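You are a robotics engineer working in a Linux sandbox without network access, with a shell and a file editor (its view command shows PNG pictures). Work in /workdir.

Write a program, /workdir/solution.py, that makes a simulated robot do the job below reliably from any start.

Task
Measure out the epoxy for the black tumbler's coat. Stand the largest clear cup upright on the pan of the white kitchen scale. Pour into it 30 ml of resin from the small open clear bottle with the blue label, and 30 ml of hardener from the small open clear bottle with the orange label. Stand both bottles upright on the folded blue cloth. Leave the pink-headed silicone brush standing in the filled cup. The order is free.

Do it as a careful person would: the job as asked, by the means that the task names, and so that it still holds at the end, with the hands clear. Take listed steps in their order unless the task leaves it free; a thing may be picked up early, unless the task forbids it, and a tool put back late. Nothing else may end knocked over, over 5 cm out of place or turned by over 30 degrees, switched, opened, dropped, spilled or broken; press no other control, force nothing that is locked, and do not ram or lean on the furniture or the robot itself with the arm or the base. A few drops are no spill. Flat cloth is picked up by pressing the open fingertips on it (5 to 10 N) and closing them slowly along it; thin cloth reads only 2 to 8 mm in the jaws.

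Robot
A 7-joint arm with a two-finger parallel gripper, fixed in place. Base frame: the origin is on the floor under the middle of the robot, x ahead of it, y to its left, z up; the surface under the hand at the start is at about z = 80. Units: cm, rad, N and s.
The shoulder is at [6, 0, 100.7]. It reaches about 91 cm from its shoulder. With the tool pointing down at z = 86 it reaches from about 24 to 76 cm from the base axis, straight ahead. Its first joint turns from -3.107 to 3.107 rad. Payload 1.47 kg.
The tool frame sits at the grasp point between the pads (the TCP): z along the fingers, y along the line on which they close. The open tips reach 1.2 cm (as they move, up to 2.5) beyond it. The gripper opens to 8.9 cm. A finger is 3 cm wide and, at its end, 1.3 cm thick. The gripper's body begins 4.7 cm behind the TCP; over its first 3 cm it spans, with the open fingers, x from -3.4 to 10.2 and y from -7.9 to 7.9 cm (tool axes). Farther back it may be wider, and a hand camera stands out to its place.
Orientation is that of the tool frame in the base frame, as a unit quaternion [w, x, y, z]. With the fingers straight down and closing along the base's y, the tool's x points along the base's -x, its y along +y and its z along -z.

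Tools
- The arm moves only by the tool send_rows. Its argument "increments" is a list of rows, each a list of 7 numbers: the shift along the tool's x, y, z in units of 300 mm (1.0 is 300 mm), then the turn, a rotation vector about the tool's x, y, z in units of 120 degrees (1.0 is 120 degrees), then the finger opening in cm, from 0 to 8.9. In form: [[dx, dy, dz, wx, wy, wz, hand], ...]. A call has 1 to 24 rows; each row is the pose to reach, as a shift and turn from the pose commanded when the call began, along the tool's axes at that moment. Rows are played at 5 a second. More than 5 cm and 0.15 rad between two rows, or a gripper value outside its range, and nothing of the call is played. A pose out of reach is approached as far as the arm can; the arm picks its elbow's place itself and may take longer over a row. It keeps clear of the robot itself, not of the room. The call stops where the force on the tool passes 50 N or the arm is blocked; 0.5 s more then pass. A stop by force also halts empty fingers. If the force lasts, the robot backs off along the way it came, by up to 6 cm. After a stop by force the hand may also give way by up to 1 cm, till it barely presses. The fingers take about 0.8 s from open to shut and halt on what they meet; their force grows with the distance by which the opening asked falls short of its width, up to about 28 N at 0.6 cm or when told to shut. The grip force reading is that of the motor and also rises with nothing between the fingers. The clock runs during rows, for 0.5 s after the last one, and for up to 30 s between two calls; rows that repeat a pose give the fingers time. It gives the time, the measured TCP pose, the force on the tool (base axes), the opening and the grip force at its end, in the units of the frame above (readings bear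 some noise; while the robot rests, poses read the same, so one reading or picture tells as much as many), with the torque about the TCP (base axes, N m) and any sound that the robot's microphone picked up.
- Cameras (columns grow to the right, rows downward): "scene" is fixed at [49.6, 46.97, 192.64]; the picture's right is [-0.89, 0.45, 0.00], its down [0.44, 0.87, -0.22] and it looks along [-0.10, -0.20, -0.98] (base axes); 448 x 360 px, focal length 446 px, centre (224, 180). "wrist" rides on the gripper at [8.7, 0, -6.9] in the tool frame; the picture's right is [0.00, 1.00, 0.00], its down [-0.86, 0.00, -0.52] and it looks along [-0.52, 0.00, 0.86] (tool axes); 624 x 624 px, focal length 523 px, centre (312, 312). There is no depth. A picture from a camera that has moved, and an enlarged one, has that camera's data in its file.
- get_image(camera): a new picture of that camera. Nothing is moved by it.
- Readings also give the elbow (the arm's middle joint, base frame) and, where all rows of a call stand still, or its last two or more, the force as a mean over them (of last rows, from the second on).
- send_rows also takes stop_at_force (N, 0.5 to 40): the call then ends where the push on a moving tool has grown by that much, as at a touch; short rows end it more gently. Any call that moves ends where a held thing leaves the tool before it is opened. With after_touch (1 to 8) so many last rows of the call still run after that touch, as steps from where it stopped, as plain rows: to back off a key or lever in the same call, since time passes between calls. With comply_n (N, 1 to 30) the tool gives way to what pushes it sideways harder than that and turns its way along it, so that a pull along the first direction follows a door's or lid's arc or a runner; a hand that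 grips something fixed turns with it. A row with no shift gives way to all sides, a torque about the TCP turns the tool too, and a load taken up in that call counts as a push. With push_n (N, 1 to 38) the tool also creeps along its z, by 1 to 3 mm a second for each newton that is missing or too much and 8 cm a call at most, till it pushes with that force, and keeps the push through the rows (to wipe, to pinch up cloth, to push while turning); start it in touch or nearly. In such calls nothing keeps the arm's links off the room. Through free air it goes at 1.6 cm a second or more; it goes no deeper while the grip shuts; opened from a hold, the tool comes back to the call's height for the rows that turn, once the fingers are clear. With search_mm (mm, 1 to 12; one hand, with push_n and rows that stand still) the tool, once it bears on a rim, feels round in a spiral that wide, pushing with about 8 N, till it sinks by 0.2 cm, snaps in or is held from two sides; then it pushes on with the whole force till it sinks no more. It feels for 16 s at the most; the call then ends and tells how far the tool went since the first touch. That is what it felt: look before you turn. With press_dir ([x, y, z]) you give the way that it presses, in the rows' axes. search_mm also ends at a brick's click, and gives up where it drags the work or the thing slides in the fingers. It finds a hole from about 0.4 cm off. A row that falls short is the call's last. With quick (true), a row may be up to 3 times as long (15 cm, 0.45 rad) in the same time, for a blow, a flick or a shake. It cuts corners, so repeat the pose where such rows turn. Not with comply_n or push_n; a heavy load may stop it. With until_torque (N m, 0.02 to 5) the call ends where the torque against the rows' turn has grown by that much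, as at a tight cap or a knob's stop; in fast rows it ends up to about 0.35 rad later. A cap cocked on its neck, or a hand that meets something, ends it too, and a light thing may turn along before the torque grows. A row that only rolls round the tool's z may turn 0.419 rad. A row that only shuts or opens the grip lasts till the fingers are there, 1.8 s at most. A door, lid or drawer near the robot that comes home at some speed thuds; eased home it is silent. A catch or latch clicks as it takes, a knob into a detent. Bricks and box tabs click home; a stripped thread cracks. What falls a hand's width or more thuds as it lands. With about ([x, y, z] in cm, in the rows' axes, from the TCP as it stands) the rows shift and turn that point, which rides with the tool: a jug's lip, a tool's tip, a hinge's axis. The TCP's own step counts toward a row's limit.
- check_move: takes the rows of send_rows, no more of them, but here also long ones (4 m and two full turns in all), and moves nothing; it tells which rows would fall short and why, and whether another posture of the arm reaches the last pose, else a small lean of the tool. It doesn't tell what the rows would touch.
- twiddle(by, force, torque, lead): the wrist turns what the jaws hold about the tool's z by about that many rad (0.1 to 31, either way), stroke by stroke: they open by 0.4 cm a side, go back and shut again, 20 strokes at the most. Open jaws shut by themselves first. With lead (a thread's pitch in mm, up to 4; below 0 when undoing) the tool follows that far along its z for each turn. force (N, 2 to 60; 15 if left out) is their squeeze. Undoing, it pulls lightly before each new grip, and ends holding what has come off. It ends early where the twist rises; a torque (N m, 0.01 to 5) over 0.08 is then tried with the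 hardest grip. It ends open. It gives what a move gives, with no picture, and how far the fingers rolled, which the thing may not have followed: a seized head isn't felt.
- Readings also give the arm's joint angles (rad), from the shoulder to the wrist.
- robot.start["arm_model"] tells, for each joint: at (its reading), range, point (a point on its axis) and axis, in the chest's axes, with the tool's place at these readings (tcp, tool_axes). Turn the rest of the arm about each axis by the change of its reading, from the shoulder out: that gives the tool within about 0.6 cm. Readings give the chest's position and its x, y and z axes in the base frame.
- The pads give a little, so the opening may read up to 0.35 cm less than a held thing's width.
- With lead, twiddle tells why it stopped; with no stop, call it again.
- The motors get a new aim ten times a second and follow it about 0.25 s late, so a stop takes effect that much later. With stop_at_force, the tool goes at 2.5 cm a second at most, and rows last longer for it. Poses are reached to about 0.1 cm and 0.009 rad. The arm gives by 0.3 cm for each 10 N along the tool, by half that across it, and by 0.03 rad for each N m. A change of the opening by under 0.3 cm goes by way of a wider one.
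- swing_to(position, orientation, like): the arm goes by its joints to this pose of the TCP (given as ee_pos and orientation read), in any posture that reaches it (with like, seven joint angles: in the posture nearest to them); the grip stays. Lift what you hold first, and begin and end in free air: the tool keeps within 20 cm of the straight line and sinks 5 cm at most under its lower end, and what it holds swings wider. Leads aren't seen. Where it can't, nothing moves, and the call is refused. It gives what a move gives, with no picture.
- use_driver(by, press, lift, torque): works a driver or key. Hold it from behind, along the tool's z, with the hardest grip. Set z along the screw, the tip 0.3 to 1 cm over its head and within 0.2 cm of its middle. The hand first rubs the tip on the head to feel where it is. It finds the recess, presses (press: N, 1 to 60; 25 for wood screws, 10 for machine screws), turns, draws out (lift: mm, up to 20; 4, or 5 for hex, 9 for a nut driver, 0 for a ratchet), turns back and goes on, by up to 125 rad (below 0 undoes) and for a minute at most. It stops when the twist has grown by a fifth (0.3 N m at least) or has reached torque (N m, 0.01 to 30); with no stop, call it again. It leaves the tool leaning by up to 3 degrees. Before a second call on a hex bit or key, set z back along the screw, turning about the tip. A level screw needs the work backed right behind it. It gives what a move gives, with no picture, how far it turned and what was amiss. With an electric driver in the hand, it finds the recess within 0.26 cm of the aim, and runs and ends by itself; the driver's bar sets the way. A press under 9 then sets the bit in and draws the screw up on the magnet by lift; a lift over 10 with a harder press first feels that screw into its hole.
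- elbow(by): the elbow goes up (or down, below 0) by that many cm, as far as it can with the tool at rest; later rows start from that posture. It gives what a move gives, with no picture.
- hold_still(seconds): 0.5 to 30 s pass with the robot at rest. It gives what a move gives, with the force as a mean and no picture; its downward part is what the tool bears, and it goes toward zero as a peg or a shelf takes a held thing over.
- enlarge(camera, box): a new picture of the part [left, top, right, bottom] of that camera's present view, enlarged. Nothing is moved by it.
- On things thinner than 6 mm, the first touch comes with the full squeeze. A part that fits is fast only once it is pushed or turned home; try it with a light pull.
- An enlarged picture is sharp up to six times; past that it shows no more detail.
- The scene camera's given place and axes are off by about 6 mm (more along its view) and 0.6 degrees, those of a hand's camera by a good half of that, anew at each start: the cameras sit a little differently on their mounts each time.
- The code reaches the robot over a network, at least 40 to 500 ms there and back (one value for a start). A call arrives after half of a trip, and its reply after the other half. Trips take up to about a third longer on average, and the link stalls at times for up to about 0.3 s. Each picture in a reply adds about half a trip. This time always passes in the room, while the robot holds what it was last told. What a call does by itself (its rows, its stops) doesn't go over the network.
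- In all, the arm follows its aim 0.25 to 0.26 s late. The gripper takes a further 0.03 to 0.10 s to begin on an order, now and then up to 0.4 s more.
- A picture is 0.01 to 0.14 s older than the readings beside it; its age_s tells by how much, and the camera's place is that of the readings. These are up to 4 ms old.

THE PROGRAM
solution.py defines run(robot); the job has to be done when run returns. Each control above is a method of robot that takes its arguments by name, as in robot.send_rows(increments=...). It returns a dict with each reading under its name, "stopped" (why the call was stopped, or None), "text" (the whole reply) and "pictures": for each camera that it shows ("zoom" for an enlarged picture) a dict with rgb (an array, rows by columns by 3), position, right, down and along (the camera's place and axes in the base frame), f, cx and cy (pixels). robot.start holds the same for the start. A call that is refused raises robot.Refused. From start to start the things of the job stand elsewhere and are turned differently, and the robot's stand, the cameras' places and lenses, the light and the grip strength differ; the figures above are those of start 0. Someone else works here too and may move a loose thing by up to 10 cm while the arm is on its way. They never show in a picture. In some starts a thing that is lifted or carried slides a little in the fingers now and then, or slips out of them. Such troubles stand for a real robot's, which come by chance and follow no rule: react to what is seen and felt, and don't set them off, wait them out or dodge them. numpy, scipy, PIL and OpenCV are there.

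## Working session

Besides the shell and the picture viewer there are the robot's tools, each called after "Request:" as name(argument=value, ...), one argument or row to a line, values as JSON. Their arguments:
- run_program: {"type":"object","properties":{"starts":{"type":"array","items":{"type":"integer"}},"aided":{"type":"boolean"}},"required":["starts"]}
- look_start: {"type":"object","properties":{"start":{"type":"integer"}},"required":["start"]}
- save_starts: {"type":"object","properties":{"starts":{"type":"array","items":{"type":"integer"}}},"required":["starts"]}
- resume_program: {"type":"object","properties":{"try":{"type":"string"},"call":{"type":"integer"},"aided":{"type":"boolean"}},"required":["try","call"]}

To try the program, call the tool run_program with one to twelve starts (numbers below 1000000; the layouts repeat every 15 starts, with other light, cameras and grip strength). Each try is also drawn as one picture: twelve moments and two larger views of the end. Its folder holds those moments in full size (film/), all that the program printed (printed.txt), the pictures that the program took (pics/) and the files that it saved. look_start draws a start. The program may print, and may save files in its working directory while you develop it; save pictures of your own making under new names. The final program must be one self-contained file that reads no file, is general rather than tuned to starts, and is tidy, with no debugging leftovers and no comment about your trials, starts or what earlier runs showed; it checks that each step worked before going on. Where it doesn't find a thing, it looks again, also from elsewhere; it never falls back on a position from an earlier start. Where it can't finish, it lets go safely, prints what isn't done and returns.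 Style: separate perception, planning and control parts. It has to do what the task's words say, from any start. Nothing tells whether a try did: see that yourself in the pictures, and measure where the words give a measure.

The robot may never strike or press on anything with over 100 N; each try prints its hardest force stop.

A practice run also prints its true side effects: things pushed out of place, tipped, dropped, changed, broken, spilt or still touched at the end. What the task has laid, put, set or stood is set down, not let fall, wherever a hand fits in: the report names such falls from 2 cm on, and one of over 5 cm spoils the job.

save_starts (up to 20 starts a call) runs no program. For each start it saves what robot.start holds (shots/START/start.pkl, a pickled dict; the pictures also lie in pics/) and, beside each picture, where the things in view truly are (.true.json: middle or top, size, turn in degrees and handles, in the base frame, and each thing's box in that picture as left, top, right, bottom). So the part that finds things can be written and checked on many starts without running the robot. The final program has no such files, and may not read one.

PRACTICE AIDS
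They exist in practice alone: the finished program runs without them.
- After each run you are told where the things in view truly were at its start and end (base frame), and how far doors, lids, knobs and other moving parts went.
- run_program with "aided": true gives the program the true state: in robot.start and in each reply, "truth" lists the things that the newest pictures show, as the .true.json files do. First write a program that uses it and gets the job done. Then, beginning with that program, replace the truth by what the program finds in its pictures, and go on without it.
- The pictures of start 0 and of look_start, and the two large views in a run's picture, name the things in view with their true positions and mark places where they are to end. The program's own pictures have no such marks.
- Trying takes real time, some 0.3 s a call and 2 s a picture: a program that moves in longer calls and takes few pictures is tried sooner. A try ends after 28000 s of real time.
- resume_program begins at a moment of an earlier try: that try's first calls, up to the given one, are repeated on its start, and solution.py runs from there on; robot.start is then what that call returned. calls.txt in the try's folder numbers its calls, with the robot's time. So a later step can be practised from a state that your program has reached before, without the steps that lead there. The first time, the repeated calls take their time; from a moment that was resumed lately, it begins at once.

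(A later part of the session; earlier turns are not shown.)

```bash
cd /workdir; cat dev/src/4_control.py
```

```text
# ======================================================================================
# Control
# ======================================================================================

MAX_ROWS = 24


class Setback(Exception):
    """A step did not go as it should."""


class Missing(Setback):
    """A search of the whole workplace did not show a thing."""


class OutOfReach(Setback):
    """The arm can make none of the ways to take or leave a thing."""


class Arm:
    """Moves the hand through poses in the base frame."""

    def __init__(self, robot):
        self.robot, self.reply, self.order = robot, robot.start, WIDE_OPEN

    @property
    def pose(self):
        w, x, y, z = self.reply['orientation']
        return Pose(np.array(self.reply['ee_pos'], float), Rotation.from_quat([x, y, z, w]).as_matrix())

    @property
    def opening(self):
        return self.reply['opening']

    def rows(self, poses):
        now = self.pose
        return [[*map(float, (pose.p - now.p) @ now.R / 30), *map(float, turn_between(now.R, pose.R) / deg(120)),
                 float(self.order)] for pose in poses]

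    def reaches(self, poses):
        return not self.robot.check_move(increments=self.rows(poses)).get('would fall short')

    def follow(self, waypoints, step=4.5):
        """Go through the waypoints along straight lines, by five steps a second."""
        poses = [pose for start, end in zip([self.pose, *waypoints], waypoints) for pose in line(start, end, step)]
        for first in range(0, len(poses), MAX_ROWS):
            part = poses[first:first + MAX_ROWS]
            self.reply = self.robot.send_rows(increments=self.rows(part))
            if self.reply['stopped']:
                raise Setback(self.reply['stopped'])
            if np.linalg.norm(self.pose.p - part[-1].p) > 1.5:
                raise Setback('the arm fell short of its aim')

    def move(self, *waypoints, step=3.5):
        self.follow(waypoints, step)

    def settle(self, pose, step=3.5):
        """Move to a pose, and make up for what the arm misses it by."""
        self.move(pose, step=step)
        if np.linalg.norm(self.pose.p - pose.p) > 0.15:
            self.move(pose)

    def above(self, pose):
        """A pose clear of all things: straight over this one or, where that is out of reach, nearer to the arm."""
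        for inward in (0, 3, 6, 9):
            high = shifted(aloft(pose), -inward * level(bearing(pose.p)))
            if apart(high.p, SHOULDER) < 60 or self.reaches([high]):
                break
        return high

    def rise(self):
        """Go up clear of all things; a hand that is pitched past the vertical comes back on the way."""
        pose = self.pose
        if pose.p[2] < CRUISE_Z - 1.5:
            past = hand_pitch(pose) > deg(90)
            self.move(self.above(Pose(pose.p, hand_turn(hand_heading(pose), deg(75))) if past else pose))

    def unwind(self):
        """Turn the hand about the vertical, away from the end of the wrist's travel."""
        roll = self.reply['joint angles'][6]
        if abs(roll) > 2.3:
            self.move(Pose(self.pose.p, turn(UP * np.sign(roll) * np.pi / 2) @ self.pose.R))

    def raise_elbow(self):
        """Undo the elbow's drift to the side."""
        if abs(self.reply['joint angles'][2]) > 0.45:
            try:
                self.reply = self.robot.elbow(by=30)
            except self.robot.Refused:
                pass

    def travel(self, pose):
        """Go high over the table to above a pose, with the elbow up."""
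        self.rise()
        self.raise_elbow()
        self.move(aloft(pose))
        self.raise_elbow()

    def swing(self, pose):
        """Take the empty hand to a pose high over the table, with the elbow up and the wrist unwound."""
        self.rise()
        x, y, z, w = map(float, Rotation.from_matrix(pose.R).as_quat())
        try:
            self.reply = self.robot.swing_to(position=[*map(float, pose.p)], orientation=[w, x, y, z],
                                             like=[bearing(pose.p), 0, 0, 1.5, 0, 1.2, 0])
        except self.robot.Refused:
            self.unwind()
            self.move(pose)
        if self.reply['stopped']:
            raise Setback(self.reply['stopped'])
        self.raise_elbow()

    def grip(self, opening):
        self.order = opening
        self.reply = self.robot.send_rows(increments=[[0, 0, 0, 0, 0, 0, float(opening)]] * 2)

    def lower_to_touch(self, z, force=3.0):
        """Go down until something bears, slowly near the height z, where that should be. Tells if it did."""
        now = self.pose
        heights = [*np.arange(now.p[2], z + 0.8, -0.45)[1:], *np.arange(min(now.p[2], z + 0.8), z - 0.9, -0.15)[1:]]
        for first in range(0, len(heights), MAX_ROWS):
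            poses = [Pose(at_height(now.p, height), now.R) for height in heights[first:first + MAX_ROWS]]
            self.reply = self.robot.send_rows(increments=self.rows(poses), stop_at_force=force)
            if self.reply['stopped']:
                return True
        return False

    def wait(self, seconds):
        self.reply = self.robot.hold_still(seconds=seconds)

    def picture(self, camera='wrist'):
        return self.robot.get_image(camera=camera)['pictures'][camera]
```

```bash
cd /workdir; cat dev/src/5_job.py
```

```text
# ======================================================================================
# The job
# ======================================================================================

# The weight of 30 ml of each part; resin is the denser one.
GRAMS = {'resin': 31.0, 'hardener': 30.0}
# The least and the most that the opening reads in each grasp.
ON_RIM, ON_CUP, ON_BOTTLE, ON_HANDLE = (0.3, 1.8), (6.8, 8.2), (4.6, 5.7), (0.45, 1.5)


class Job:
    def __init__(self, robot):
        self.arm, self.world = Arm(robot), World()
        self.doses = {name: Dose(grams) for name, grams in GRAMS.items()}
        self.view, self.viewed_from, self.seen = None, None, set()
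        self.held, self.grasp, self.widths, self.bias = None, None, None, None
        self.doubted = {}
        self.prepared, self.handle_juts = False, True
        self.weight_without_brush = None

    # ---- looking

    def snap(self):
        self.view, self.viewed_from = View(self.arm.picture(), self.world.mount), self.arm.pose

    def look(self, *names):
        """Take a picture and find the named things in it, or all; gives the names of those seen."""
        self.snap()
        self.seen = self.world.update(self.view, names or [name for name in THINGS if name != self.held])
        if not names:
            self.world.note_small_cups(self.view)
        return self.seen

    def go_look(self, pose):
        if np.linalg.norm(pose.p - self.arm.pose.p) > 1 or np.linalg.norm(turn_between(pose.R, self.arm.pose.R)) > 0.05:
            self.arm.swing(pose)
        if self.arm.order < WIDE_OPEN:
            self.arm.grip(WIDE_OPEN)
        return self.look()

    def search(self, names):
        """Sweep over the workplace until these things have been seen."""
        self.world.lost = set(names)
        for poses in search_poses():
            for pose in poses:
                self.go_look(pose)
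            if not self.world.lost:
                break

    def glimpse(self, name):
        """Look for a thing round its last place, from above and from aside; tells if it was seen well."""
        if name not in self.world.things:
            return False
        for height, swerve in ((26, 0), (38, 0), (28, 40), (28, -40)):
            target = self.middle_of(name)
            if name in self.go_look(view_pose(target, TABLE_Z + height + (6 if name == 'cloth' else 0), deg(swerve))):
                if apart(self.middle_of(name), target) < 5:
                    return True
        return False

    def middle_of(self, name):
        place, heading = self.world.things[name][:2]
        return place - level(heading) * {'scale': PAN_OFFSET * 0.7, 'brush': BRUSH_LENGTH / 2}.get(name, 0)

    def locate(self, name):
        """Where a thing is now."""
        if not self.glimpse(name):
            self.search([name])
            if not self.glimpse(name):
                raise Missing(f'the {name} is not to be seen')
        return self.world.things[name]

    def doubt(self, name, place):
        """Break off to look for a thing afresh, unless that was done before and showed it in this very place."""
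        if apart(self.doubted.get(name, SHOULDER), place) > 1:
            self.doubted[name] = place
            raise Setback(f'the {name} is not where it was')

    def calibrate(self):
        """Find how the hand's camera sits on its mount by viewing the scale from several sides."""
        for _ in range(2):
            looks = []
            for pose in calibration_poses(self.locate('scale')):
                self.arm.swing(pose)
                if self.look('scale'):
                    looks.append((self.view, self.world.things['scale']))
            mount = fit_mount(looks) if len(looks) >= 3 else None
            if mount is not None:
                self.world.mount = mount
                return

    def prepare(self):
        self.search(THINGS)
        self.calibrate()
        self.locate('cloth')
        self.world.align_scene(View(self.arm.robot.start['pictures']['scene']))
        self.prepared = True

    def weigh(self):
        """Read the scale in the last picture, or else from other sides."""
        for swerve in (30, -30, 60, -60, None):
            grams = read_display(self.view, self.world.things['scale'])
            if grams is not None or swerve is None:
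                return grams
            self.go_look(view_pose(display_of(self.world.things['scale']), CRUISE_Z, deg(swerve)))

    # ---- taking and leaving

    def choose(self, approaches, name):
        """The best of the approaches that the arm can make from where it is."""
        self.arm.raise_elbow()
        for approach in ranked(approaches, self.world.obstacles(but=name)):
            waiting = shifted(approach.pose, approach.back)
            if self.arm.reaches([aloft(waiting), waiting, approach.pose, aloft(approach.pose)]):
                return approach
        raise OutOfReach(f'the arm finds no way with the {name}')

    def drift(self, name, expected):
        """Look whether a thing is still where it was; gives the small correction that the picture shows."""
        if not self.look(name):
            self.doubt(name, expected.place)
        now = self.world.things[name]
        if apart(now.place, expected.place) > 1.5 or abs(np.sin(now.heading - expected.heading)) > 0.1:
            raise Setback(f'the {name} has been moved')
        return now.place - expected.place

    def reach_for(self, name, approaches):
        """Bring the open fingers to just before a thing, checking on the way that it stays put."""
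        sighting = self.locate(name)
        approach = self.choose(approaches(sighting), name)
        self.grasp, self.arm.order = approach, approach.opening
        waiting = shifted(approach.pose, approach.back)
        self.arm.travel(waiting)
        correction = self.drift(name, sighting)
        for pose, step in ((waiting, 3.5), (shifted(approach.pose, 0.6 * approach.back), 1.5)):
            self.arm.settle(shifted(pose, correction), step)
            correction = self.drift(name, sighting)
        return approach._replace(pose=shifted(approach.pose, correction))

    def take(self, name, approach, widths):
        """Shut the fingers on a thing."""
        self.held, self.grasp, self.widths = name, approach._replace(pose=self.arm.pose), widths
        self.arm.grip(0)
        self.check_grip()

    def has_grip(self):
        return self.widths[0] < self.arm.opening < self.widths[1]

    def check_grip(self):
        if not self.has_grip():
            raise Setback(f'the {self.held} is not in the fingers')

    def lift(self, aside=np.zeros(3)):
        self.arm.move(shifted(self.arm.pose, 2 * UP), step=1.0)
        self.check_grip()
        clear = shifted(self.arm.pose, aside + 7 * UP)
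        self.arm.move(clear, self.arm.above(clear), step=2.5)
        self.arm.unwind()
        self.check_grip()

    def set_down(self, approach, force=3.0):
        """Lower the held thing from above until it bears, let go and back away."""
        self.arm.settle(shifted(approach.pose, 2.5 * UP), step=2.5)
        self.check_grip()
        if not self.arm.lower_to_touch(approach.pose.p[2], force):
            raise Setback(f'nothing bears the {self.held}')
        self.let_go(approach)

    def let_go(self, approach):
        self.arm.grip(approach.opening)
        self.held = None
        self.arm.move(shifted(self.arm.pose, approach.back), step=2.0)
        self.arm.rise()

    def fetch(self, name, approaches, widths, heading):
        """Lay a thing that has come to lie out of easy reach back where it was first seen."""
        approach = self.reach_for(name, approaches)
        self.arm.settle(shifted(approach.pose, 1.2 * UP), step=1.5)
        self.arm.lower_to_touch(approach.pose.p[2] + 0.4)
        self.take(name, approach, widths)
        self.lift()
        thing, spot = self.world.things[name], self.world.first[name].place
        landing = self.choose(layings(self.grasp, thing, spot, heading), name)
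        self.arm.travel(landing.pose)
        self.world.things[name] = thing._replace(place=spot, heading=heading)
        self.set_down(landing)

    def make_safe(self):
        """Put what is still held back where it was taken, and lift the hand clear."""
        if self.held:
            self.arm.wait(0.5)
            if self.has_grip():
                self.arm.rise()
                as_taken = turn(UP * (hand_heading(self.arm.pose) - hand_heading(self.grasp.pose))) @ self.grasp.pose.R
                self.arm.move(Pose(self.arm.pose.p, as_taken))
                self.arm.travel(self.grasp.pose)
                self.arm.move(shifted(self.grasp.pose, 4 * UP))
                self.arm.lower_to_touch(self.grasp.pose.p[2])
            self.let_go(self.grasp)
        elif self.grasp and np.linalg.norm(self.arm.pose.p - self.grasp.pose.p) < 0.9 * np.linalg.norm(self.grasp.back):
            self.arm.move(shifted(self.grasp.pose, self.grasp.back), step=2.0)
        self.arm.rise()

    # ---- the cup

    def cup_is_on_pan(self):
        pan = self.locate('scale').place
        cup = self.world.things.get('cup')
        if cup and apart(cup.place, pan) < 3.5 and 'cup' not in self.seen:
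            cup = self.locate('cup')
        return cup is not None and apart(cup.place, pan) < 3.5 and not cup.tilt

    def check_scale(self):
        """Look at the scale past the held cup."""
        scale = self.world.things['scale']
        for pitch in (82, 92):
            self.arm.move(view_pose(display_of(scale), CRUISE_Z + 3, 0.0, deg(pitch)))
            self.check_grip()
            if self.look('scale') or display_text(self.view, scale)[1] > 0.6:
                return
        self.doubt('scale', scale.place)

    def move_cup(self):
        try:
            approach = self.reach_for('cup', cup_grasps)
        except OutOfReach:
            self.fetch('cup', cup_fetches, ON_CUP, bearing(self.world.first['cup'].place) + np.pi)
            approach = self.reach_for('cup', cup_grasps)
        cup = self.world.things['cup']
        self.arm.settle(approach.pose, step=1.5)
        self.world.cup_may_lie = True
        self.take('cup', approach, ON_CUP if approach.opening == WIDE_OPEN else ON_RIM)
        self.lift()
        self.check_scale()
        pan = self.world.things['scale'].place
        landing = self.choose(cup_landings(cup, approach, pan), 'cup')
        self.arm.travel(landing.pose)
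        self.world.things['cup'] = Sighting(pan, 0.0, 0.0)
        self.set_down(landing)

    # ---- the bottles

    def bottle_is_on_cloth(self, name):
        return self.world.lies_on('cloth', self.locate(name).place, margin=BOTTLE_RADIUS - 1)

    def bottle_hold(self, hold):
        """How the bottle sits in the hand, after any slide that the last picture shows."""
        seen = held_bottle(self.view, LABELS[self.held], self.viewed_from)
        if seen is None or np.linalg.norm(seen.point - hold.point) < 0.2:
            return hold
        self.doses[self.held].distrust(1.5 + max(0.0, np.degrees(seen.pitch - hold.pitch)))
        return seen

    def take_bottle(self, name):
        approach = self.reach_for(name, partial(bottle_grasps, scale=self.world.things['scale']))
        self.arm.settle(approach.pose, step=1.5)
        self.take(name, approach, ON_BOTTLE)
        self.snap()
        hand = self.arm.pose
        seen = held_bottle(self.view, LABELS[name], hand)
        ring = seen.point if seen else (self.world.things[name].place + RING_HEIGHT * UP - hand.p) @ hand.R * [1, 0, 1]
        self.lift()
        return Hold(ring, hand_pitch(hand))

    def choose_spout(self, hold):
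        self.arm.raise_elbow()
        for heading in pour_headings(self.world.things['scale'], swerve_of(self.arm.pose))[:12]:
            spout = Spout(hold, self.world.things['cup'].place, heading)
            if self.arm.reaches([aloft(spout.pose(0)), *map(spout.pose, (0, 30, 65, 105))]):
                return spout
        raise Setback('the arm cannot pour there')

    def sees_cup_from(self, spout):
        """Look at the cup past the held bottle, if need be with the bottle tilted out of the way."""
        for tilt in (0, 20):
            self.arm.move(spout.pose(tilt))
            self.check_grip()
            if self.look('cup'):
                return self.world.things['cup'].place[2] == PAN_Z
        return False

    def come_to_cup(self, hold):
        """Bring the bottle beside the cup, and check both once more."""
        for _ in range(4):
            spout = self.choose_spout(hold)
            self.arm.travel(spout.pose(0))
            if not self.sees_cup_from(spout):
                raise Setback('the cup is not on the scale')
            if not held_bottle(self.view, LABELS[self.held], self.viewed_from):
                self.doubt(self.held, spout.cup)
            hold, cup = self.bottle_hold(hold), self.world.things['cup'].place
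            if apart(cup, spout.cup) < 1.5:
                return Spout(hold, cup, spout.heading)
        raise Setback('the cup keeps moving')

    def read_tilted(self, spout, before):
        """Read the scale while the bottle rests just short of pouring, or else from farther back."""
        rest = spout.tilt_of(self.arm.pose)
        for tilt in (rest, rest - 5, 58, 48, 38, 25):
            if tilt < rest:
                self.arm.follow(spout.path(self.arm.pose, tilt))
            self.snap()
            shown = read_display(self.view, self.world.things['scale'])
            if shown is not None and before - 3 <= shown <= before + 60:
                return shown
        raise Setback('the scale cannot be read')

    def read_settled(self, spout, before):
        """Read the scale until it shows the same twice running."""
        readings = [self.read_tilted(spout, before)]
        while len(readings) < 2 or readings[-1] != readings[-2] and len(readings) < 5:
            self.arm.wait(1.5)
            readings.append(self.read_tilted(spout, before))
        return readings[-1]

    def pour(self, dose, hold):
        """Pour in short tilts, reading the scale after each, until the dose is in the cup."""
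        spout = self.come_to_cup(hold)
        try:
            for tilt in (22, 44, 66):
                self.arm.follow(spout.path(self.arm.pose, tilt))
                self.arm.raise_elbow()
            self.snap()
            for _ in range(20):
                spout = spout._replace(hold=self.bottle_hold(spout.hold))
                tilt = dose.next_tilt()
                if dose.done or tilt > 115:
                    break
                if abs(tilt - spout.REST - spout.tilt_of(self.arm.pose)) > 3.5:
                    self.arm.follow(spout.path(self.arm.pose, tilt - spout.REST))
                if not self.arm.reaches(spout.pulse(tilt)):
                    raise Setback('the arm cannot tilt the bottle far enough')
                self.arm.follow(spout.pulse(tilt))
                self.check_grip()
                dose.learn(tilt, self.read_settled(spout, dose.tare + dose.poured))
        finally:
            self.arm.follow(spout.path(self.arm.pose, 0))
        return spout.hold

    def stand_on_cloth(self, hold, cloth):
        name, side = self.held, swerve_of(self.arm.pose)
        taken = [other.place for key, other in self.world.things.items()
                 if key in LABELS and key != name and self.world.lies_on('cloth', other.place, -2)]
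        self.snap()
        hold = self.bottle_hold(hold)
        self.arm.rise()
        landing = self.choose(bottle_landings(hold, cloth, side, taken), name)
        self.arm.travel(landing.pose)
        if shows_cloth_moved(View(self.arm.picture('scene'), self.world.scene_mount), cloth):
            self.doubt('cloth', cloth.place)
        self.world.things[name] = Sighting(landing.pose.p + landing.pose.R @ bottle_point(hold, 0), 0.0, 0.0)
        self.set_down(landing)

    def use_bottle(self, name):
        """Pour what is still missing from a bottle and stand it on the cloth."""
        dose, cloth = self.doses[name], self.locate('cloth')
        if not dose.done:
            if not self.cup_is_on_pan():
                self.move_cup()
                if not self.cup_is_on_pan():
                    raise Setback('the cup is not on the scale')
            shown = self.weigh()
            if shown is None:
                raise Setback('the scale cannot be read')
            dose.begin(shown)
        hold = self.take_bottle(name)
        if not dose.done:
            hold = self.pour(dose, hold)
        self.stand_on_cloth(hold, cloth)

    # ---- the brush

    def brush_is_in_cup(self):
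        if self.weight_without_brush is None:
            return False
        cup = self.locate('cup')
        if shows_pink(self.view, cup.place + 2 * UP, LARGE_CUP.floor):
            return True
        self.locate('scale')
        return (self.weigh() or 0) > self.weight_without_brush + 3

    def brush_hold(self, hold):
        """The brush's tip and slant in the hand, after any slip since this hold that the last picture shows."""
        head, along = held_head(self.view, self.arm.pose), hand_turn(0, hold.pitch)[0]
        if head is None:
            raise Setback('the brush has turned in the fingers')
        if self.bias is None:
            self.bias = head - (hold.point - HEAD_LENGTH * along)
        head, pinch = head - self.bias, hold.point - BRUSH_GRIP * along
        along = (head - pinch) / np.linalg.norm(head - pinch)
        return Hold(head + HEAD_LENGTH * along, float(np.arctan2(along[0], along[2])))

    def take_brush(self):
        """Pinch the handle as deep as the pads can go: past the table's edge, if the handle juts out over it."""
        grasps = partial(brush_grasps, juts=self.handle_juts)
        try:
            approach = self.reach_for('brush', grasps)
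        except OutOfReach:
            self.fetch('brush', brush_fetches, ON_HANDLE, self.world.first['brush'].heading)
            approach = self.reach_for('brush', grasps)
        self.arm.settle(shifted(approach.pose, 1.2 * UP), step=1.5)
        self.arm.lower_to_touch(approach.pose.p[2] - 0.5)
        if self.handle_juts and self.arm.pose.p[2] > approach.pose.p[2] - 0.3:
            self.handle_juts = False
            raise Setback('the brush does not jut out over an edge')
        self.take('brush', approach, ON_HANDLE)
        hand, brush = self.arm.pose, self.world.things['brush']
        hold = Hold((brush.place + BRUSH_AXIS * UP - hand.p) @ hand.R * [1, 0, 1], hand_pitch(hand))
        self.bias = None
        self.snap()
        self.brush_hold(hold)
        self.lift(brush_departure(brush, self.world.obstacles(but='brush')))
        return hold

    def choose_brush_heading(self, hold, cup):
        self.arm.raise_elbow()
        for heading in brush_headings(cup, swerve_of(self.arm.pose)):
            if self.arm.reaches(brush_route(hold, cup, heading)):
                return heading
        raise Setback('the arm finds no way with the brush')

    def move_brush(self):
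        self.locate('scale')
        self.weight_without_brush = self.weigh() or np.inf
        hold, cup = self.take_brush(), self.world.things['cup']
        heading = self.choose_brush_heading(hold, cup.place)
        self.arm.travel(brush_route(hold, cup.place, heading)[0])
        cup = cup.place + self.drift('cup', cup)
        self.arm.settle(brush_route(self.brush_hold(hold), cup, heading)[1])
        self.snap()
        *way, landing = brush_route(self.brush_hold(hold), cup, heading)[1:]
        self.arm.move(*way, step=1.5)
        self.arm.lower_to_touch(landing.p[2], 2.0)
        self.let_go(Approach(landing, -4 * landing.R[:, 2], 2.8, 0.0))

    # ---- the whole

    def steps(self):
        """What is to be done, how to tell that it is, and how to do it."""
        yield 'find the things', lambda: self.prepared, self.prepare
        yield 'stand the cup on the scale', self.cup_is_on_pan, self.move_cup
        for name, dose in self.doses.items():
            yield (f'pour the {name} and stand its bottle on the cloth',
                   lambda name=name, dose=dose: dose.done and self.bottle_is_on_cloth(name),
                   partial(self.use_bottle, name))
        yield 'stand the brush in the cup', self.brush_is_in_cup, self.move_brush

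    def achieve(self, is_done, do=None, tries=8):
        """Repeat a step until it is seen to be done; tells if it is."""
        while tries >= 0:
            try:
                self.make_safe()
                if is_done():
                    return True
                if tries:
                    do()
            except (Setback, self.arm.robot.Refused, ValueError, LookupError, cv2.error) as setback:
                print(f'Setback: {setback}')
                if isinstance(setback, Missing):
                    tries = min(tries, 2)
            tries -= 1
        return False

    def work(self):
        """Do the job and look it over; gives what is not done. Without the first two steps, no other makes sense."""
        steps = list(self.steps())
        for number, (_, is_done, do) in enumerate(steps):
            if not self.achieve(is_done, do) and number < 2:
                return [aim for aim, _, _ in steps[number:]]
        return ([aim for aim, is_done, _ in steps if not self.achieve(is_done, tries=0)]
                + [f'pour no more than 30 ml of {name}' for name, dose in self.doses.items() if dose.overdone])


def run(robot):
    job = Job(robot)
    undone = job.work()
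    print('Poured: ' + ', '.join(f'{dose.poured} g of {name}' for name, dose in job.doses.items()))
    print('Not done: ' + '; '.join(undone) if undone else 'Done.')
```

```bash
cd /workdir; cat dev/src/0_head.py dev/src/1_perception.py
```

```text
"""Measure 30 ml each of resin and hardener into the large cup on the kitchen scale.

The file has four parts: perception (pictures to places and readings), planning (places to
poses and paths), control (poses to robot calls) and the job, which ties them together.
Lengths are in cm and angles in rad; places are in the base frame unless a name says otherwise.
"""
from collections import namedtuple
from functools import lru_cache, partial
from itertools import product

import cv2
import numpy as np
from scipy.optimize import least_squares
from scipy.spatial.transform import Rotation

LABELS = {'resin': 'blue', 'hardener': 'orange'}
THINGS = ('scale', 'cloth', 'cup', 'resin', 'hardener', 'brush')

# Sizes of the things. Heights are counted from the surface that a thing stands on.
TABLE_Z = 80.0
PAN_Z = TABLE_Z + 1.8
BUTTON_Z = PAN_Z + 0.1
CLOTH_Z = TABLE_Z + 2.0
CupShape = namedtuple('CupShape', 'height rim floor')
LARGE_CUP = CupShape(9.0, 4.13, 3.25)
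SMALL_CUP = CupShape(6.6, 3.02, 2.35)
CUP_FLOOR = 0.4
BOTTLE_HEIGHT, BOTTLE_RADIUS, SHOULDER_HEIGHT, LIP_RADIUS = 13.8, 2.6, 11.2, 1.17
RING_HEIGHT, RING_INNER, RING_OUTER = 12.2, 1.12, 1.45
RING_EDGES = (0.14, 0.06, 0.30)  # over RING_HEIGHT: the outer edge, and the two ends of the hole
BRUSH_LENGTH, BRUSH_AXIS, HEAD_LENGTH, HEAD_WIDTH = 15.5, 0.5, 3.6, 1.9
CLOTH_SIDE = 15.5
SCALE_SIZE, SCALE_OFFSET = (17.0, 22.0), 1.8
DISPLAY_SIZE, BUTTON_RADIUS, BUTTON_OFFSET, PAN_OFFSET = (6.0, 2.4), 0.9, 5.5, 10.5

UP = np.array([0.0, 0.0, 1.0])
deg = np.radians

Pose = namedtuple('Pose', 'p R')


def level(angle):
    """The horizontal unit vector with this heading."""
    return np.array([np.cos(angle), np.sin(angle), 0.0])


def heading_of(vector):
    return float(np.arctan2(vector[1], vector[0]))


def at_height(place, z):
    return np.array([place[0], place[1], z], float)


def apart(a, b):
    """The horizontal distance between two places."""
    return float(np.hypot(a[0] - b[0], a[1] - b[1]))


def turn(vector):
    return Rotation.from_rotvec(vector).as_matrix()


def turn_between(a, b):
    """The rotation vector, in the axes of a, that takes the orientation a to b."""
    return Rotation.from_matrix(a.T @ b).as_rotvec()


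# ======================================================================================
# Perception
# ======================================================================================

Sighting = namedtuple('Sighting', 'place heading score tilt', defaults=[0.0])
# How a thing sits in the hand: a point of it in the tool frame, and the hand's pitch that has it as it stood.
Hold = namedtuple('Hold', 'point pitch')


def remounted(eye, axes, mount):
    """A camera's place and axes after a shift and a turn on its mount, both in its own axes."""
    return eye + mount[:3] @ axes, turn(mount[3:]).T @ axes


class View:
    """A picture with its camera. Its layers are log ratios, which hardly depend on the light."""

    def __init__(self, picture, mount=np.zeros(6)):
        axes = np.array([picture[k] for k in ('right', 'down', 'along')], float)
        self.eye, self.axes = remounted(np.array(picture['position'], float), axes, mount)
        self.focal = float(picture['f'])
        self.centre = np.array([picture['cx'], picture['cy']], float) - 0.5
        log = np.log(np.asarray(picture['rgb'], np.float32) + 8)
        light = log.mean(2)
        red, green, blue = np.moveaxis(log - np.median(log[light >= np.percentile(light, 60)], 0), 2, 0)
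        self.grey = (red + green + blue) / 3
        self.colours = {'blue': blue - red,
                        'orange': 1.6 * np.minimum(red - green, green - blue + 0.1),
                        'pink': np.minimum(red - green, 2.5 * (blue - green)),
                        'green': green - (red + blue) / 2}
        self.lit = cv2.erode((self.grey > -0.75).astype(np.float32), np.ones((7, 7)))

    def project(self, points):
        local = (np.asarray(points, float) - self.eye) @ self.axes.T
        return self.centre + self.focal * local[..., :2] / np.maximum(local[..., 2:], 1e-3)

    def on_plane(self, pixel, z):
        ray = np.append((np.asarray(pixel, float) - self.centre) / self.focal, 1) @ self.axes
        return self.eye + ray * (z - self.eye[2]) / min(ray[2], -1e-3)

    def sample(self, layer, points, outside=np.nan):
        """The layer's values where a two-dimensional array of points is seen."""
        pixels = np.clip(self.project(points), -9, 9999).astype(np.float32)
        return cv2.remap(layer, pixels[..., 0], pixels[..., 1], cv2.INTER_LINEAR, borderValue=float(outside))

    def aim(self, z):
        """The point of the plane z that the picture's middle shows."""
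        return self.on_plane(self.centre, z)


def flat_grid(centre, half, resolution, heading=np.pi / 2):
    """Points of a level patch as seen from above, with the heading pointing to its top."""
    xs, ys = (np.arange(-round(h * resolution), round(h * resolution) + 1) / resolution
              for h in np.broadcast_to(half, 2))
    return centre + xs[None, :, None] * level(heading - np.pi / 2) - ys[:, None, None] * level(heading)


def polar_grid(centre, radii, count=48):
    angles = np.arange(count) * 2 * np.pi / count
    return centre + np.stack([np.cos(angles), np.sin(angles), 0 * angles], 1)[:, None] * radii[None, :, None]


def ring_kernel(inner, outer, resolution, reach):
    x, y = flat_grid(np.zeros(3), reach, resolution)[..., :2].transpose(2, 0, 1)
    radius = np.hypot(x, y)
    kernel = np.clip(np.minimum(radius - inner if inner else 9, outer - radius) * resolution + 0.5, 0, 1)
    return (kernel / kernel.sum()).astype(np.float32), np.arctan2(y, x)


def peaks(score, least, spacing, count=6):
    """The (row, column) of the highest local maxima."""
    size = 2 * int(spacing) + 1
    rows, columns = np.nonzero((score >= cv2.dilate(score, np.ones((size, size)))) & (score > least))
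    order = np.argsort(-score[rows, columns])[:count]
    return list(zip(rows[order], columns[order]))


def fit_circle(points, guess):
    """Centre, radius and the distances of the points from the circle; strays have little say."""
    def misses(x):
        return np.hypot(*(points[:, :2] - x[:2]).T) - x[2]
    fit = least_squares(misses, [guess[0], guess[1], np.median(misses([guess[0], guess[1], 0]))],
                        loss='cauchy', f_scale=0.04)
    return at_height(fit.x, guess[2]), fit.x[2], np.abs(fit.fun)


def blobs(mask, grid, resolution):
    """The points of each connected patch of a mask, with its area."""
    count, labels, stats, _ = cv2.connectedComponentsWithStats(mask.astype(np.uint8))
    return [(grid[labels == k], stats[k, cv2.CC_STAT_AREA] / resolution ** 2)
            for k in range(1, count) if stats[k, cv2.CC_STAT_AREA] > 2 * resolution ** 2]


def bounding_box(points):
    """Middle, length, width and heading of the length of the smallest rectangle round level points."""
    middle, (a, b), angle = cv2.minAreaRect(points[:, :2].astype(np.float32))
    return at_height(middle, points[0, 2]), max(a, b), min(a, b), deg(angle) + (np.pi / 2 if b > a else 0)


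def find_bottles(view, colour, floor, around, half):
    """Upright bottles, found by the neck ring that has their label's colour."""
    resolution, layer = 8, view.colours[colour]
    grid = flat_grid(at_height(around, floor + RING_HEIGHT), half, resolution)
    patch = np.clip(view.sample(layer, grid, 0), 0, 0.9)
    band, inside, outside = (cv2.filter2D(patch, -1, ring_kernel(a, b, resolution, 2.2)[0])
                             for a, b in ((RING_INNER, RING_OUTER), (0, 0.9), (1.7, 2.1)))
    found = []
    for peak in peaks(band - (inside + outside) / 2, 0.1, resolution):
        centre, radii = grid[peak], np.arange(0.75, 1.9, 0.025)
        for _ in range(2):
            rays = polar_grid(centre, radii)
            profile = np.nan_to_num(view.sample(layer, rays))
            rise = profile - np.maximum(profile[:, :4].mean(1), profile[:, -4:].mean(1))[:, None]
            seen = (rise.max(1) > 0.15) & (profile.max(1) > 0.35)
            if seen.mean() < 0.45:
                break
            weight = np.maximum(rise - 0.4 * rise.max(1, keepdims=True), 0)[seen][..., None]
            centre, radius, misses = fit_circle((rays[seen] * weight).sum(1) / weight.sum(1), centre)
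        else:
            share = np.sum(misses < 0.08) / len(seen)
            if share > 0.42 and abs(radius - (RING_INNER + RING_OUTER) / 2) < 0.13:
                found.append(Sighting(at_height(centre, floor), 0.0, share))
    return found


def circle_score(view, grid, radius, resolution):
    """For each grid point, the share of a circle round it along which the picture has an edge."""
    patch = cv2.GaussianBlur(view.sample(view.grey, grid, 0), (0, 0), 0.8)
    valid = cv2.erode(view.sample(view.lit, grid, 0), np.ones((5, 5)))
    gx, gy = (cv2.Sobel(patch, -1, *order) / 8 for order in ((1, 0), (0, 1)))
    weight = valid / (gx * gx + gy * gy + 0.005 ** 2)
    kernel, angle = ring_kernel(radius - 0.17, radius + 0.17, resolution, radius + 0.4)
    return (cv2.filter2D((gx * gx - gy * gy) * weight, -1, kernel * np.cos(2 * angle).astype(np.float32))
            - cv2.filter2D(2 * gx * gy * weight, -1, kernel * np.sin(2 * angle).astype(np.float32)))


def circle_edges(view, centre, radius, reach):
    """Points across a circle, ray by ray, and how sharply the picture bends at each."""
    rays = polar_grid(centre, radius + np.arange(-reach - 0.12, reach + 0.13, 0.02), 288)
    profile, lit = (cv2.blur(view.sample(layer, rays, 0), (3, 8))[::8] for layer in (view.grey, view.lit))
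    bend = np.abs(profile[:, 6:-6] - (profile[:, :-12] + profile[:, 12:]) / 2)
    bend *= np.minimum(lit[:, :-12], lit[:, 12:]) > 0.99
    return rays[::8, 6:-6], bend


def circle_share(view, centre, radius):
    """The share of a circle along which its edge stands out from what is near it."""
    _, edge = circle_edges(view, centre, radius, 0.9)
    middle = edge.shape[1] // 2
    on = edge[:, middle - 5:middle + 6].max(1)
    off = np.percentile(np.delete(edge, np.s_[middle - 14:middle + 15], 1), 80, axis=1)
    return float(np.mean(on > np.maximum(2.2 * off, 0.006)))


def find_cups(view, shape, floor, around, half, empty=True):
    """Upright clear cups of one size, found by the circles of the rim and, if empty, the floor."""
    resolution = 8
    grid = flat_grid(at_height(around, floor + shape.height), half, resolution)
    rim = circle_score(view, grid, shape.rim, resolution)
    base = circle_score(view, grid - UP * (shape.height - CUP_FLOOR), shape.floor, resolution)
    score = 0.7 * rim + 0.3 * cv2.dilate(base, np.ones((3, 3)))
    found = []
    for peak in peaks(np.where(rim > 0.15, score, 0).astype(np.float32), 0.17, 2 * resolution):
        rays, edge = circle_edges(view, grid[peak], shape.rim, 0.25)
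        points = rays[np.arange(len(rays)), edge.argmax(1)][edge.max(1) > 0.006]
        if len(points) < len(rays) / 2:
            continue
        centre, radius, _ = fit_circle(points, grid[peak])
        top = circle_share(view, centre, radius)
        bottom = circle_share(view, at_height(centre, floor + CUP_FLOOR), shape.floor) if empty else top - 0.25
        if abs(radius - shape.rim) < 0.22 and top > 0.5 and bottom > 0.35:
            found.append(Sighting(at_height(centre, floor), 0.0, (2 * top + bottom) / 3))
    return found


def cup_frame(cup):
    """The middle of the large cup's foot, and the turn that took it from upright to how it is."""
    R, half = turn(level(cup.heading + np.pi / 2) * cup.tilt), LARGE_CUP.height / 2
    middle = max((LARGE_CUP.floor + 0.15) * np.sin(cup.tilt) + half * np.cos(cup.tilt),
                 (LARGE_CUP.rim + 0.07) * np.sin(cup.tilt) - half * np.cos(cup.tilt))
    return Pose(cup.place + middle * UP - half * R[:, 2], R)


def edge_directions(view, blur):
    """Two layers that hold the direction of the picture's edges as a doubled angle, whatever their strength."""
    gx, gy = (cv2.Sobel(cv2.GaussianBlur(view.grey, (0, 0), 1.2), -1, *order) / 8 for order in ((1, 0), (0, 1)))
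    weight = view.lit / (gx * gx + gy * gy + 0.006 ** 2)
    return [cv2.GaussianBlur(layer * weight, (0, 0), blur) for layer in (gy * gy - gx * gx, -2 * gx * gy)]


def lying_score(view, edges, places, heading, tilt):
    """For each place, how well the edges run along the rim, foot and both sides of a cup lying there."""
    foot, R = cup_frame(Sighting(places[:, None], heading, 0.0, tilt))
    side = np.cross(R[:, 2], foot - view.eye)
    side /= np.linalg.norm(side, axis=2, keepdims=True)
    top = np.cross(side, R[:, 2])

    def wall(share, angle):
        radius = LARGE_CUP.floor + 0.05 + share * (LARGE_CUP.rim - LARGE_CUP.floor)
        return foot + share * LARGE_CUP.height * R[:, 2] + radius * (np.cos(angle) * side + np.sin(angle) * top)

    def match(points):
        stroke = np.diff(view.project(points), axis=1)
        double = 2 * np.arctan2(stroke[..., 1], stroke[..., 0])
        first, second = (view.sample(layer, (points[:, 1:] + points[:, :-1]) / 2, 0) for layer in edges)
        return np.mean(first * np.cos(double) + second * np.sin(double), axis=1)

    around, along = np.linspace(0, 2 * np.pi, 19)[:, None], np.linspace(0, 1, 7)[:, None]
    parts = [match(wall(*part)) for part in ((1, around), (along, 0), (along, np.pi), (0, around))]
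    return (np.mean(parts, 0) + np.min(parts[:3], 0)) / 2


def find_lying_cups(view, around, half):
    """The large cup on its side, flat or propped up: the place under its middle, its mouth's heading and its tilt."""
    dots_per_cm = view.focal / np.linalg.norm(around - view.eye)
    grid, turns = flat_grid(around, half, 1.5), list(product(deg(np.arange(0, 360, 12)), deg([72, 85])))
    rough, fair, fine = (edge_directions(view, max(blur * dots_per_cm, 1)) for blur in (0.3, 0.15, 0.04))
    scores = np.array([lying_score(view, rough, grid.reshape(-1, 3), *each) for each in turns], np.float32)
    scores = scores.reshape(-1, *grid.shape[:2])
    found = []
    for peak in peaks(scores.max(0), 0.08, 2, 5):
        heading, tilt = turns[scores.argmax(0)[peak]]
        cup = Sighting(grid[peak], heading, 0.0, tilt)
        for edges, step, pace in ((fair, 0.3, deg(3)), (fair, 0.2, deg(2)), (fine, 0.06, deg(1))):
            places = flat_grid(cup.place, 4 * step, 1 / step).reshape(-1, 3)
            for heading, tilt in product(cup.heading + pace * np.arange(-3, 4), cup.tilt + pace * np.arange(-4, 5, 2)):
                fits = lying_score(view, edges, places, heading, tilt)
                if fits.max() > cup.score:
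                    cup = Sighting(places[fits.argmax()], heading, fits.max(), tilt)
        found.append(cup)
    return [cup for cup in found if cup.score > 0.5]


def within(points, middle, heading, size):
    """Which of the points lie in a level rectangle of this width and length."""
    offsets = (points - middle) @ np.column_stack([level(heading - np.pi / 2), level(heading)])
    return np.all(np.abs(offsets) < np.asarray(size) / 2, axis=-1)


def cloth_pieces(view, around, half):
    """The points and areas of what is in sight of the blue cloth, which things before it may cut up; largest first."""
    resolution = 4
    grid = flat_grid(at_height(around, CLOTH_Z), half, resolution)
    mask = (view.sample(view.colours['blue'], grid, 0) > 0.6).astype(np.uint8)
    pieces = blobs(cv2.morphologyEx(mask, cv2.MORPH_OPEN, np.ones((5, 5))), grid, resolution)
    pieces.sort(key=lambda piece: -piece[1])
    return pieces if pieces and pieces[0][1] > 45 else []


def find_cloths(view, around, half):
    """The folded cloth; the score is the share of it that the parts in sight span."""
    pieces = cloth_pieces(view, around, half)
    near = [points for points, area in pieces if area > 8 and apart(points.mean(0), pieces[0][0].mean(0)) < 13]
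    for points in (np.vstack(near), near[0]) if near else ():
        middle, length, _, heading = bounding_box(points)
        if length < CLOTH_SIDE + 3:
            span = cv2.contourArea(cv2.convexHull(points[:, :2].astype(np.float32)))
            return [Sighting(middle, heading, span / CLOTH_SIDE ** 2)]
    return []


def shows_cloth_moved(view, cloth):
    """Whether a good piece of the cloth is seen outside its known outline."""
    return any(area * np.mean(~within(points, cloth.place, cloth.heading, CLOTH_SIDE + 3)) > 15
               for points, area in cloth_pieces(view, cloth.place, 22)[:1])


def find_brushes(view, floor, around, half):
    """The lying brush: the place of its tip, and the heading from the handle to the tip."""
    resolution = 10
    grid = flat_grid(at_height(around, floor + BRUSH_AXIS + 0.2), half, resolution)
    found = []
    for points, area in blobs(view.sample(view.colours['pink'], grid, 0) > 0.3, grid, resolution):
        middle, length, width, axis = bounding_box(points)
        if abs(length - HEAD_LENGTH) > 0.8 or not 0.9 < width < HEAD_WIDTH + 0.6 or area < 0.7 * length * width:
            continue
        ridges = []
        for heading in np.add.outer([axis, axis + np.pi], deg(np.arange(-9, 9.1, 0.5))).ravel():
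            strip = flat_grid(at_height(middle, floor + BRUSH_AXIS) - 7.5 * level(heading), (1, 5), 10, heading)
            across = np.nan_to_num(view.sample(view.grey, strip))
            ridge = across[:, 8:13].mean(1) - (across[:, 3:6].min(1) + across[:, 15:18].min(1)) / 2
            ridges.append((float(np.clip(ridge, -0.3, 0.3).mean()), heading))
        score, heading = max(ridges)
        if score > 0.06:
            found.append(Sighting(at_height(middle + level(heading) * HEAD_LENGTH / 2, floor), heading, score))
    return found


def display_greenness(view, button, heading):
    """How much greener the display would be than its frame, if the scale had this heading."""
    display = at_height(button, PAN_Z) - BUTTON_OFFSET * level(heading - np.pi / 2)
    half = np.array(DISPLAY_SIZE) / 2
    inner, outer = (view.sample(view.colours['green'], flat_grid(display, size, 8, heading), 0).mean()
                    for size in (half, half + 0.5))
    return (inner - outer) / (1 - np.prod(half) / np.prod(half + 0.5))


def find_scales(view, around, half):
    """The scale: the middle of its pan, and the heading from the display to the pan."""
    resolution = 6
    grid = flat_grid(at_height(around, BUTTON_Z), half, resolution)
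    patch = np.clip(view.sample(view.grey, grid, -1), -1, 0.3)
    disc, halo = (cv2.filter2D(patch, -1, ring_kernel(a, b, resolution, 1.7)[0]) for a, b in ((0, 0.85), (1.1, 1.5)))
    found = []
    for peak in peaks(halo - disc, 0.3, resolution, 10):
        rays = polar_grid(grid[peak], np.arange(0.6, 1.3, 0.02))
        slope = np.diff(cv2.blur(np.nan_to_num(view.sample(view.grey, rays)), (5, 1)), axis=1)
        button, radius, misses = fit_circle(rays[np.arange(len(rays)), slope.argmax(1)], grid[peak])
        if abs(radius - BUTTON_RADIUS) > 0.15 or np.mean(misses < 0.1) < 0.7:
            continue
        greenness = partial(display_greenness, view, button)
        heading = max(deg(np.arange(0, 360, 5)), key=greenness)
        heading = max(heading + deg(np.arange(-4, 4.1, 0.5)), key=greenness)
        pan = button - BUTTON_OFFSET * level(heading - np.pi / 2) + PAN_OFFSET * level(heading)
        scale = Sighting(at_height(pan, PAN_Z), heading, 0.0)
        likeness = display_text(view, scale)[1] if 0.02 < greenness(heading) < 0.15 else 0.0
        if likeness > 0.55:
            found.append(scale._replace(score=likeness))
    return found


def button_of(scale):
    return at_height(display_of(scale) + BUTTON_OFFSET * level(scale.heading - np.pi / 2), BUTTON_Z)


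def display_of(scale):
    return scale.place - PAN_OFFSET * level(scale.heading)


def fit_mount(looks):
    """The camera's error on its mount, from (view, scale) pairs that should all show the scale in one place."""
    def misses(x):
        rows = [x[:3] / 0.25, x[3:6] / deg(0.35)]
        for view, scale in looks:
            eye, axes = remounted(view.eye, view.axes, x[:6])
            marks = np.array([button_of(scale), display_of(scale)])
            rays = (marks - view.eye) @ view.axes.T @ axes
            button, display = eye + rays * (marks[:, 2:] - eye[2]) / rays[:, 2:]
            rows += [(button[:2] - x[6:8]) / 0.025, [np.cross(level(x[8]), button - display)[2] / 0.04]]
        return np.concatenate(rows)
    scale = looks[0][1]
    fit = least_squares(misses, [0, 0, 0, 0, 0, 0, *button_of(scale)[:2], scale.heading - np.pi / 2])
    return fit.x[:6] if np.abs(fit.fun[6:]).max() < 5 else None
```

```bash
cd /workdir; cat dev/exp10.py; cat dev/build.py dev/lint.py dev/ed.py dev/lg.sh dev/sum.sh; ls runs/049_start7 runs/046_start511; diff -r dev/src dev/src_b | head -150
```

```text
def _run(robot):
    job=Job(robot); a=job.arm; w=job.world
    steps=list(job.steps())
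    print(steps[0][0],job.achieve(*steps[0][1:]))
    rng=np.random.default_rng(int(abs(robot.start['ee_pos'][0]*1000+robot.start['ee_pos'][1]*77)))
    b0=job.locate('brush'); h0=b0.heading
    def far(name,lo,hi,gap):
        for _ in range(3000):
            p=b0.place+rng.uniform(2,13)*level(h0)+rng.uniform(-8,16)*level(h0-np.pi/2)
            if lo<apart(p,SHOULDER)<hi and room(p[None],w.obstacles(but=name))>gap and (name=='brush' or apart(p,b0.place)>9): return p
        return p
    try:
        ap=job.reach_for('cup',body_grasps); cup=w.things['cup']; a.settle(ap.pose,step=1.5); w.cup_may_lie=True
        job.take('cup',ap,ON_CUP); job.lift()
        foot,R=cup_frame(cup); hand=Pose(ap.pose.p-foot,ap.pose.R); hh=hand_heading(hand)
        def lay():
            for d in range(-60,61,20):
                s=Sighting(cup.place,bearing(cup.place)+np.pi+deg(d),0,deg(84.5)); f,RR=cup_frame(s); Y=turn(UP*(s.heading-hh))
                for Y in (turn(UP*(s.heading+np.pi-hh)),):
                    s2=s._replace(heading=s.heading+np.pi); f,RR=cup_frame(s2)
                    P=Pose(f+RR@Y@hand.p,RR@Y@hand.R); yield Approach(P,-7*P.R[:,2],WIDE_OPEN,abs(abs(d)-40)/30)
        l=job.choose(lay(),'cup'); a.travel(l.pose); job.set_down(l)
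        first=w.first['cup']; spot=far('cup',71,80,8); w.first['cup']=first._replace(place=spot)
        try: job.fetch('cup',cup_fetches,ON_CUP,rng.uniform(-np.pi,np.pi))
        finally: w.first['cup']=first
        c=job.locate('cup'); print('cup laid at',c.place,'r=%.0f'%apart(c.place,SHOULDER),'mouth %.0f from radial'%((np.degrees(c.heading-bearing(c.place))+180)%360-180),'tilt %.0f'%np.degrees(c.tilt))
    except Setback as e: print('cup setup',e)
    print(steps[1][0],job.achieve(*steps[1][1:]))
    try:
        job.make_safe()
        first=w.first['brush']; h=bearing(b0.place)+np.pi+rng.uniform(-1.8,1.8); mid=far('brush',68,80,12); w.first['brush']=first._replace(place=mid+7.75*level(h))
        try: job.fetch('brush',brush_fetches,ON_HANDLE,h)
        finally: w.first['brush']=first
        c=job.locate('brush'); m=job.middle_of('brush'); print('brush laid at',m,'r=%.0f'%apart(m,SHOULDER),'head %.0f from radial'%((np.degrees(c.heading-bearing(m))+180)%360-180))
    except Setback as e: print('brush setup',e)
    print(steps[4][0],job.achieve(*steps[4][1:]))
_f=Job.fetch
def _fetch(self,name,*a):
    _f(self,name,*a); print('  fetched',name,'pitch %.0f'%np.degrees(hand_pitch(self.grasp.pose)))
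Job.fetch=_fetch
import sys,glob
s=''.join(open(f).read() for f in sorted(glob.glob('/workdir/dev/src/[0-9]_*.py')))
for extra in sys.argv[1:]: s+='\n\n'+open(f'/workdir/dev/{extra}.py').read()
open('/workdir/solution.py','w').write(s)
compile(s,'solution.py','exec'); print(len(s.splitlines()),'lines')
import ast,re,collections
s=open('/workdir/solution.py').read(); t=ast.parse(s)
for i,l in enumerate(s.splitlines(),1):
    if len(l)>120: print('long',i,len(l))
    if l!=l.rstrip(): print('trail',i)
words=collections.Counter(re.findall(r'[A-Za-z_]\w*',s))
for n in ast.walk(t):
    names=[]
    if isinstance(n,(ast.FunctionDef,ast.ClassDef)): names=[n.name]
    elif isinstance(n,ast.Name) and isinstance(n.ctx,ast.Store): names=[n.id]
    elif isinstance(n,ast.Attribute) and isinstance(n.ctx,ast.Store): names=[n.attr]
    elif isinstance(n,ast.alias): names=[n.asname or n.name]
    for x in names:
        if words[x]<2: print('unused',x)
for f in ast.walk(t):
    if isinstance(f,ast.FunctionDef):
        loads={n.id for n in ast.walk(f) if isinstance(n,ast.Name) and isinstance(n.ctx,ast.Load)}
        st={n.id for n in ast.walk(f) if isinstance(n,ast.Name) and isinstance(n.ctx,ast.Store)}|{a.arg for a in f.args.args}
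        for x in st-loads-{'_','self'}: print('unused local',f.name,x)
print(re.findall(r'(?i).*\b(?:trial|start \d|earlier run|debug|truth)\b.*',s))
def sub(p,old,new,cnt=1):
    s=open(p).read(); assert s.count(old)>=1,(p,old); open(p,'w').write(s.replace(old,new,cnt))
def between(p,a,b,new):
    s=open(p).read(); i=s.index(a); j=s.index(b,i) if b else len(s); open(p,'w').write(s[:i]+new+s[j:])
H,P,R,PL,C,J=[f'/workdir/dev/src/{n}.py' for n in '0_head 1_perception 2_reading 3_planning 4_control 5_job'.split()]
#!/bin/bash
# lg.sh RUN FROMPATTERN N
grep -v -E "check " /workdir/runs/$1/log.txt | awk -v p="$2" '$0~p{f=1} f' | cut -c1-${4:-170} | sed -e 's/ q=\[[^]]*\]*//' -e 's/np.float64//g' -e 's/array//g' | head -$3
#!/bin/bash
for r in "$@"; do echo -n "$(basename $r): "; grep -h -E "^POUR|> take (resin|hardener)|hold_ n=0" $r/log.txt | sed -e 's/POUR tilt=//' -e 's/ shown=[0-9]* poured=/:/' -e 's/ onset=[0-9.]*//' -e 's/ unseen=0.0//' -e 's/> take \(.\).*/\1/' -e 's/.*hold_ n=0.*/WAIT/' | tr '\n' ' ' | cut -c1-260; echo -n "     brush: "; grep -A60 "> take brush" $r/log.txt | grep -E "TRUE silicone" | awk '{print $NF}' | head -9 | tr '\n' ' '; grep -h -E "^< brush_hold" $r/log.txt | sed -E 's/.*pitch=(np.float64\()?([0-9.]*).*/\2/' | awk '{printf "p%.0f ",$1*57.3}'; echo -n " searches $(grep -c '^> search' $r/log.txt) doubts $(grep -c '^> doubt' $r/log.txt) reads $(grep -c '^> read_tilted' $r/log.txt)"; echo; done
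runs/046_start511:
calls.txt
film
film.png
pics
printed.txt
solution.py

runs/049_start7:
calls.txt
film
film.png
log.txt
pics
printed.txt
solution.py
diff -r dev/src/2_reading.py dev/src_b/2_reading.py
125c125
<     """Where the things were last seen, and where first."""
---
>     """Where the things were last seen."""
128c128
<         self.things, self.first = {}, {}
---
>         self.things = {}
188d187
<                 self.first.setdefault(name, best)
diff -r dev/src/3_planning.py dev/src_b/3_planning.py
252,254c252,254
<     poses = [Pose(at_height(cup - 11 * level(heading), CRUISE_Z), hand_turn(heading, min(hold.pitch, deg(55))))]
<     for height, lean in ((LARGE_CUP.height + 2.5, BRUSH_LEAN + deg(22)), (5.5, BRUSH_LEAN + deg(8)),
<                          (CUP_FLOOR + 1.8, BRUSH_LEAN), (CUP_FLOOR + 0.3, BRUSH_LEAN)):
---
>     poses = []
>     for height, lean in ((CRUISE_Z - PAN_Z - 1.5, np.pi / 2), (LARGE_CUP.height + 2.5, BRUSH_LEAN + deg(22)),
>                          (5.5, BRUSH_LEAN + deg(8)), (CUP_FLOOR + 1.8, BRUSH_LEAN), (CUP_FLOOR + 0.3, BRUSH_LEAN)):
258,283d257
< 
< 
< def slanted_grasps(middle, heading, point, opening, rolls):
<     """Grasps of a lying thing from either end that bring a point of the hand to its middle. The flatter the hand,
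<     the farther the arm reaches."""
<     for end, pitch, roll in product((0, np.pi), (72, 55, 38), rolls):
<         R = turn(level(heading) * deg(roll)) @ hand_turn(heading + end, deg(pitch))
<         yield Approach(Pose(middle - R @ point, R), -6 * R[:, 2], opening, (72 - pitch) / 15 + abs(roll) / 8)
< 
< 
< def brush_fetches(brush):
<     return slanted_grasps(brush.place - BRUSH_LENGTH / 2 * level(brush.heading), brush.heading, PAD_CORNER, 3.4, [0])
< 
< 
< def cup_fetches(cup):
<     foot, R = cup_frame(cup)
<     middle = foot + LARGE_CUP.height / 2 * R[:, 2] + 0.5 * UP
<     return slanted_grasps(middle, cup.heading, [1.2, 0, 1.4], WIDE_OPEN, [0, 20, -20]) if cup.tilt else []
< 
< 
< def layings(grasp, thing, spot, heading):
<     """Ways to lay a thing, which was taken with this grasp, on the spot; best with this heading."""
<     for angle in range(-180, 180, 20):
<         yaw = turn(UP * (heading + deg(angle) - thing.heading))
<         pose = Pose(spot + yaw @ (grasp.pose.p - thing.place), yaw @ grasp.pose.R)
<         yield Approach(pose, yaw @ grasp.back, grasp.opening, abs(angle) / 20)
diff -r dev/src/4_control.py dev/src_b/4_control.py
18,21d17
< class OutOfReach(Setback):
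<     """The arm can make none of the ways to take or leave a thing."""
< 
< 
diff -r dev/src/5_job.py dev/src_b/5_job.py
10c10
< ON_RIM, ON_CUP, ON_BOTTLE, ON_HANDLE = (0.3, 1.8), (6.8, 8.2), (4.6, 5.7), (0.45, 1.5)
---
> ON_RIM, ON_CUP, ON_BOTTLE, ON_HANDLE = (0.3, 1.8), (7.1, 8.2), (4.6, 5.7), (0.45, 1.5)
118c118
<         raise OutOfReach(f'the arm finds no way with the {name}')
---
>         raise Setback(f'the arm finds no way with the {name}')
177,189d176
<     def fetch(self, name, approaches, widths, heading):
<         """Lay a thing that has come to lie out of easy reach back where it was first seen."""
<         approach = self.reach_for(name, approaches)
<         self.arm.settle(shifted(approach.pose, 1.2 * UP), step=1.5)
<         self.arm.lower_to_touch(approach.pose.p[2] + 0.4)
<         self.take(name, approach, widths)
<         self.lift()
<         thing, spot = self.world.things[name], self.world.first[name].place
<         landing = self.choose(layings(self.grasp, thing, spot, heading), name)
<         self.arm.travel(landing.pose)
<         self.world.things[name] = thing._replace(place=spot, heading=heading)
<         self.set_down(landing)
< 
226,230c213
<         try:
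<             approach = self.reach_for('cup', cup_grasps)
<         except OutOfReach:
<             self.fetch('cup', cup_fetches, ON_CUP, bearing(self.world.first['cup'].place) + np.pi)
<             approach = self.reach_for('cup', cup_grasps)
---
>         approach = self.reach_for('cup', cup_grasps)
397,402c380
<         grasps = partial(brush_grasps, juts=self.handle_juts)
<         try:
<             approach = self.reach_for('brush', grasps)
<         except OutOfReach:
<             self.fetch('brush', brush_fetches, ON_HANDLE, self.world.first['brush'].heading)
<             approach = self.reach_for('brush', grasps)
---
>         approach = self.reach_for('brush', partial(brush_grasps, juts=self.handle_juts))
```

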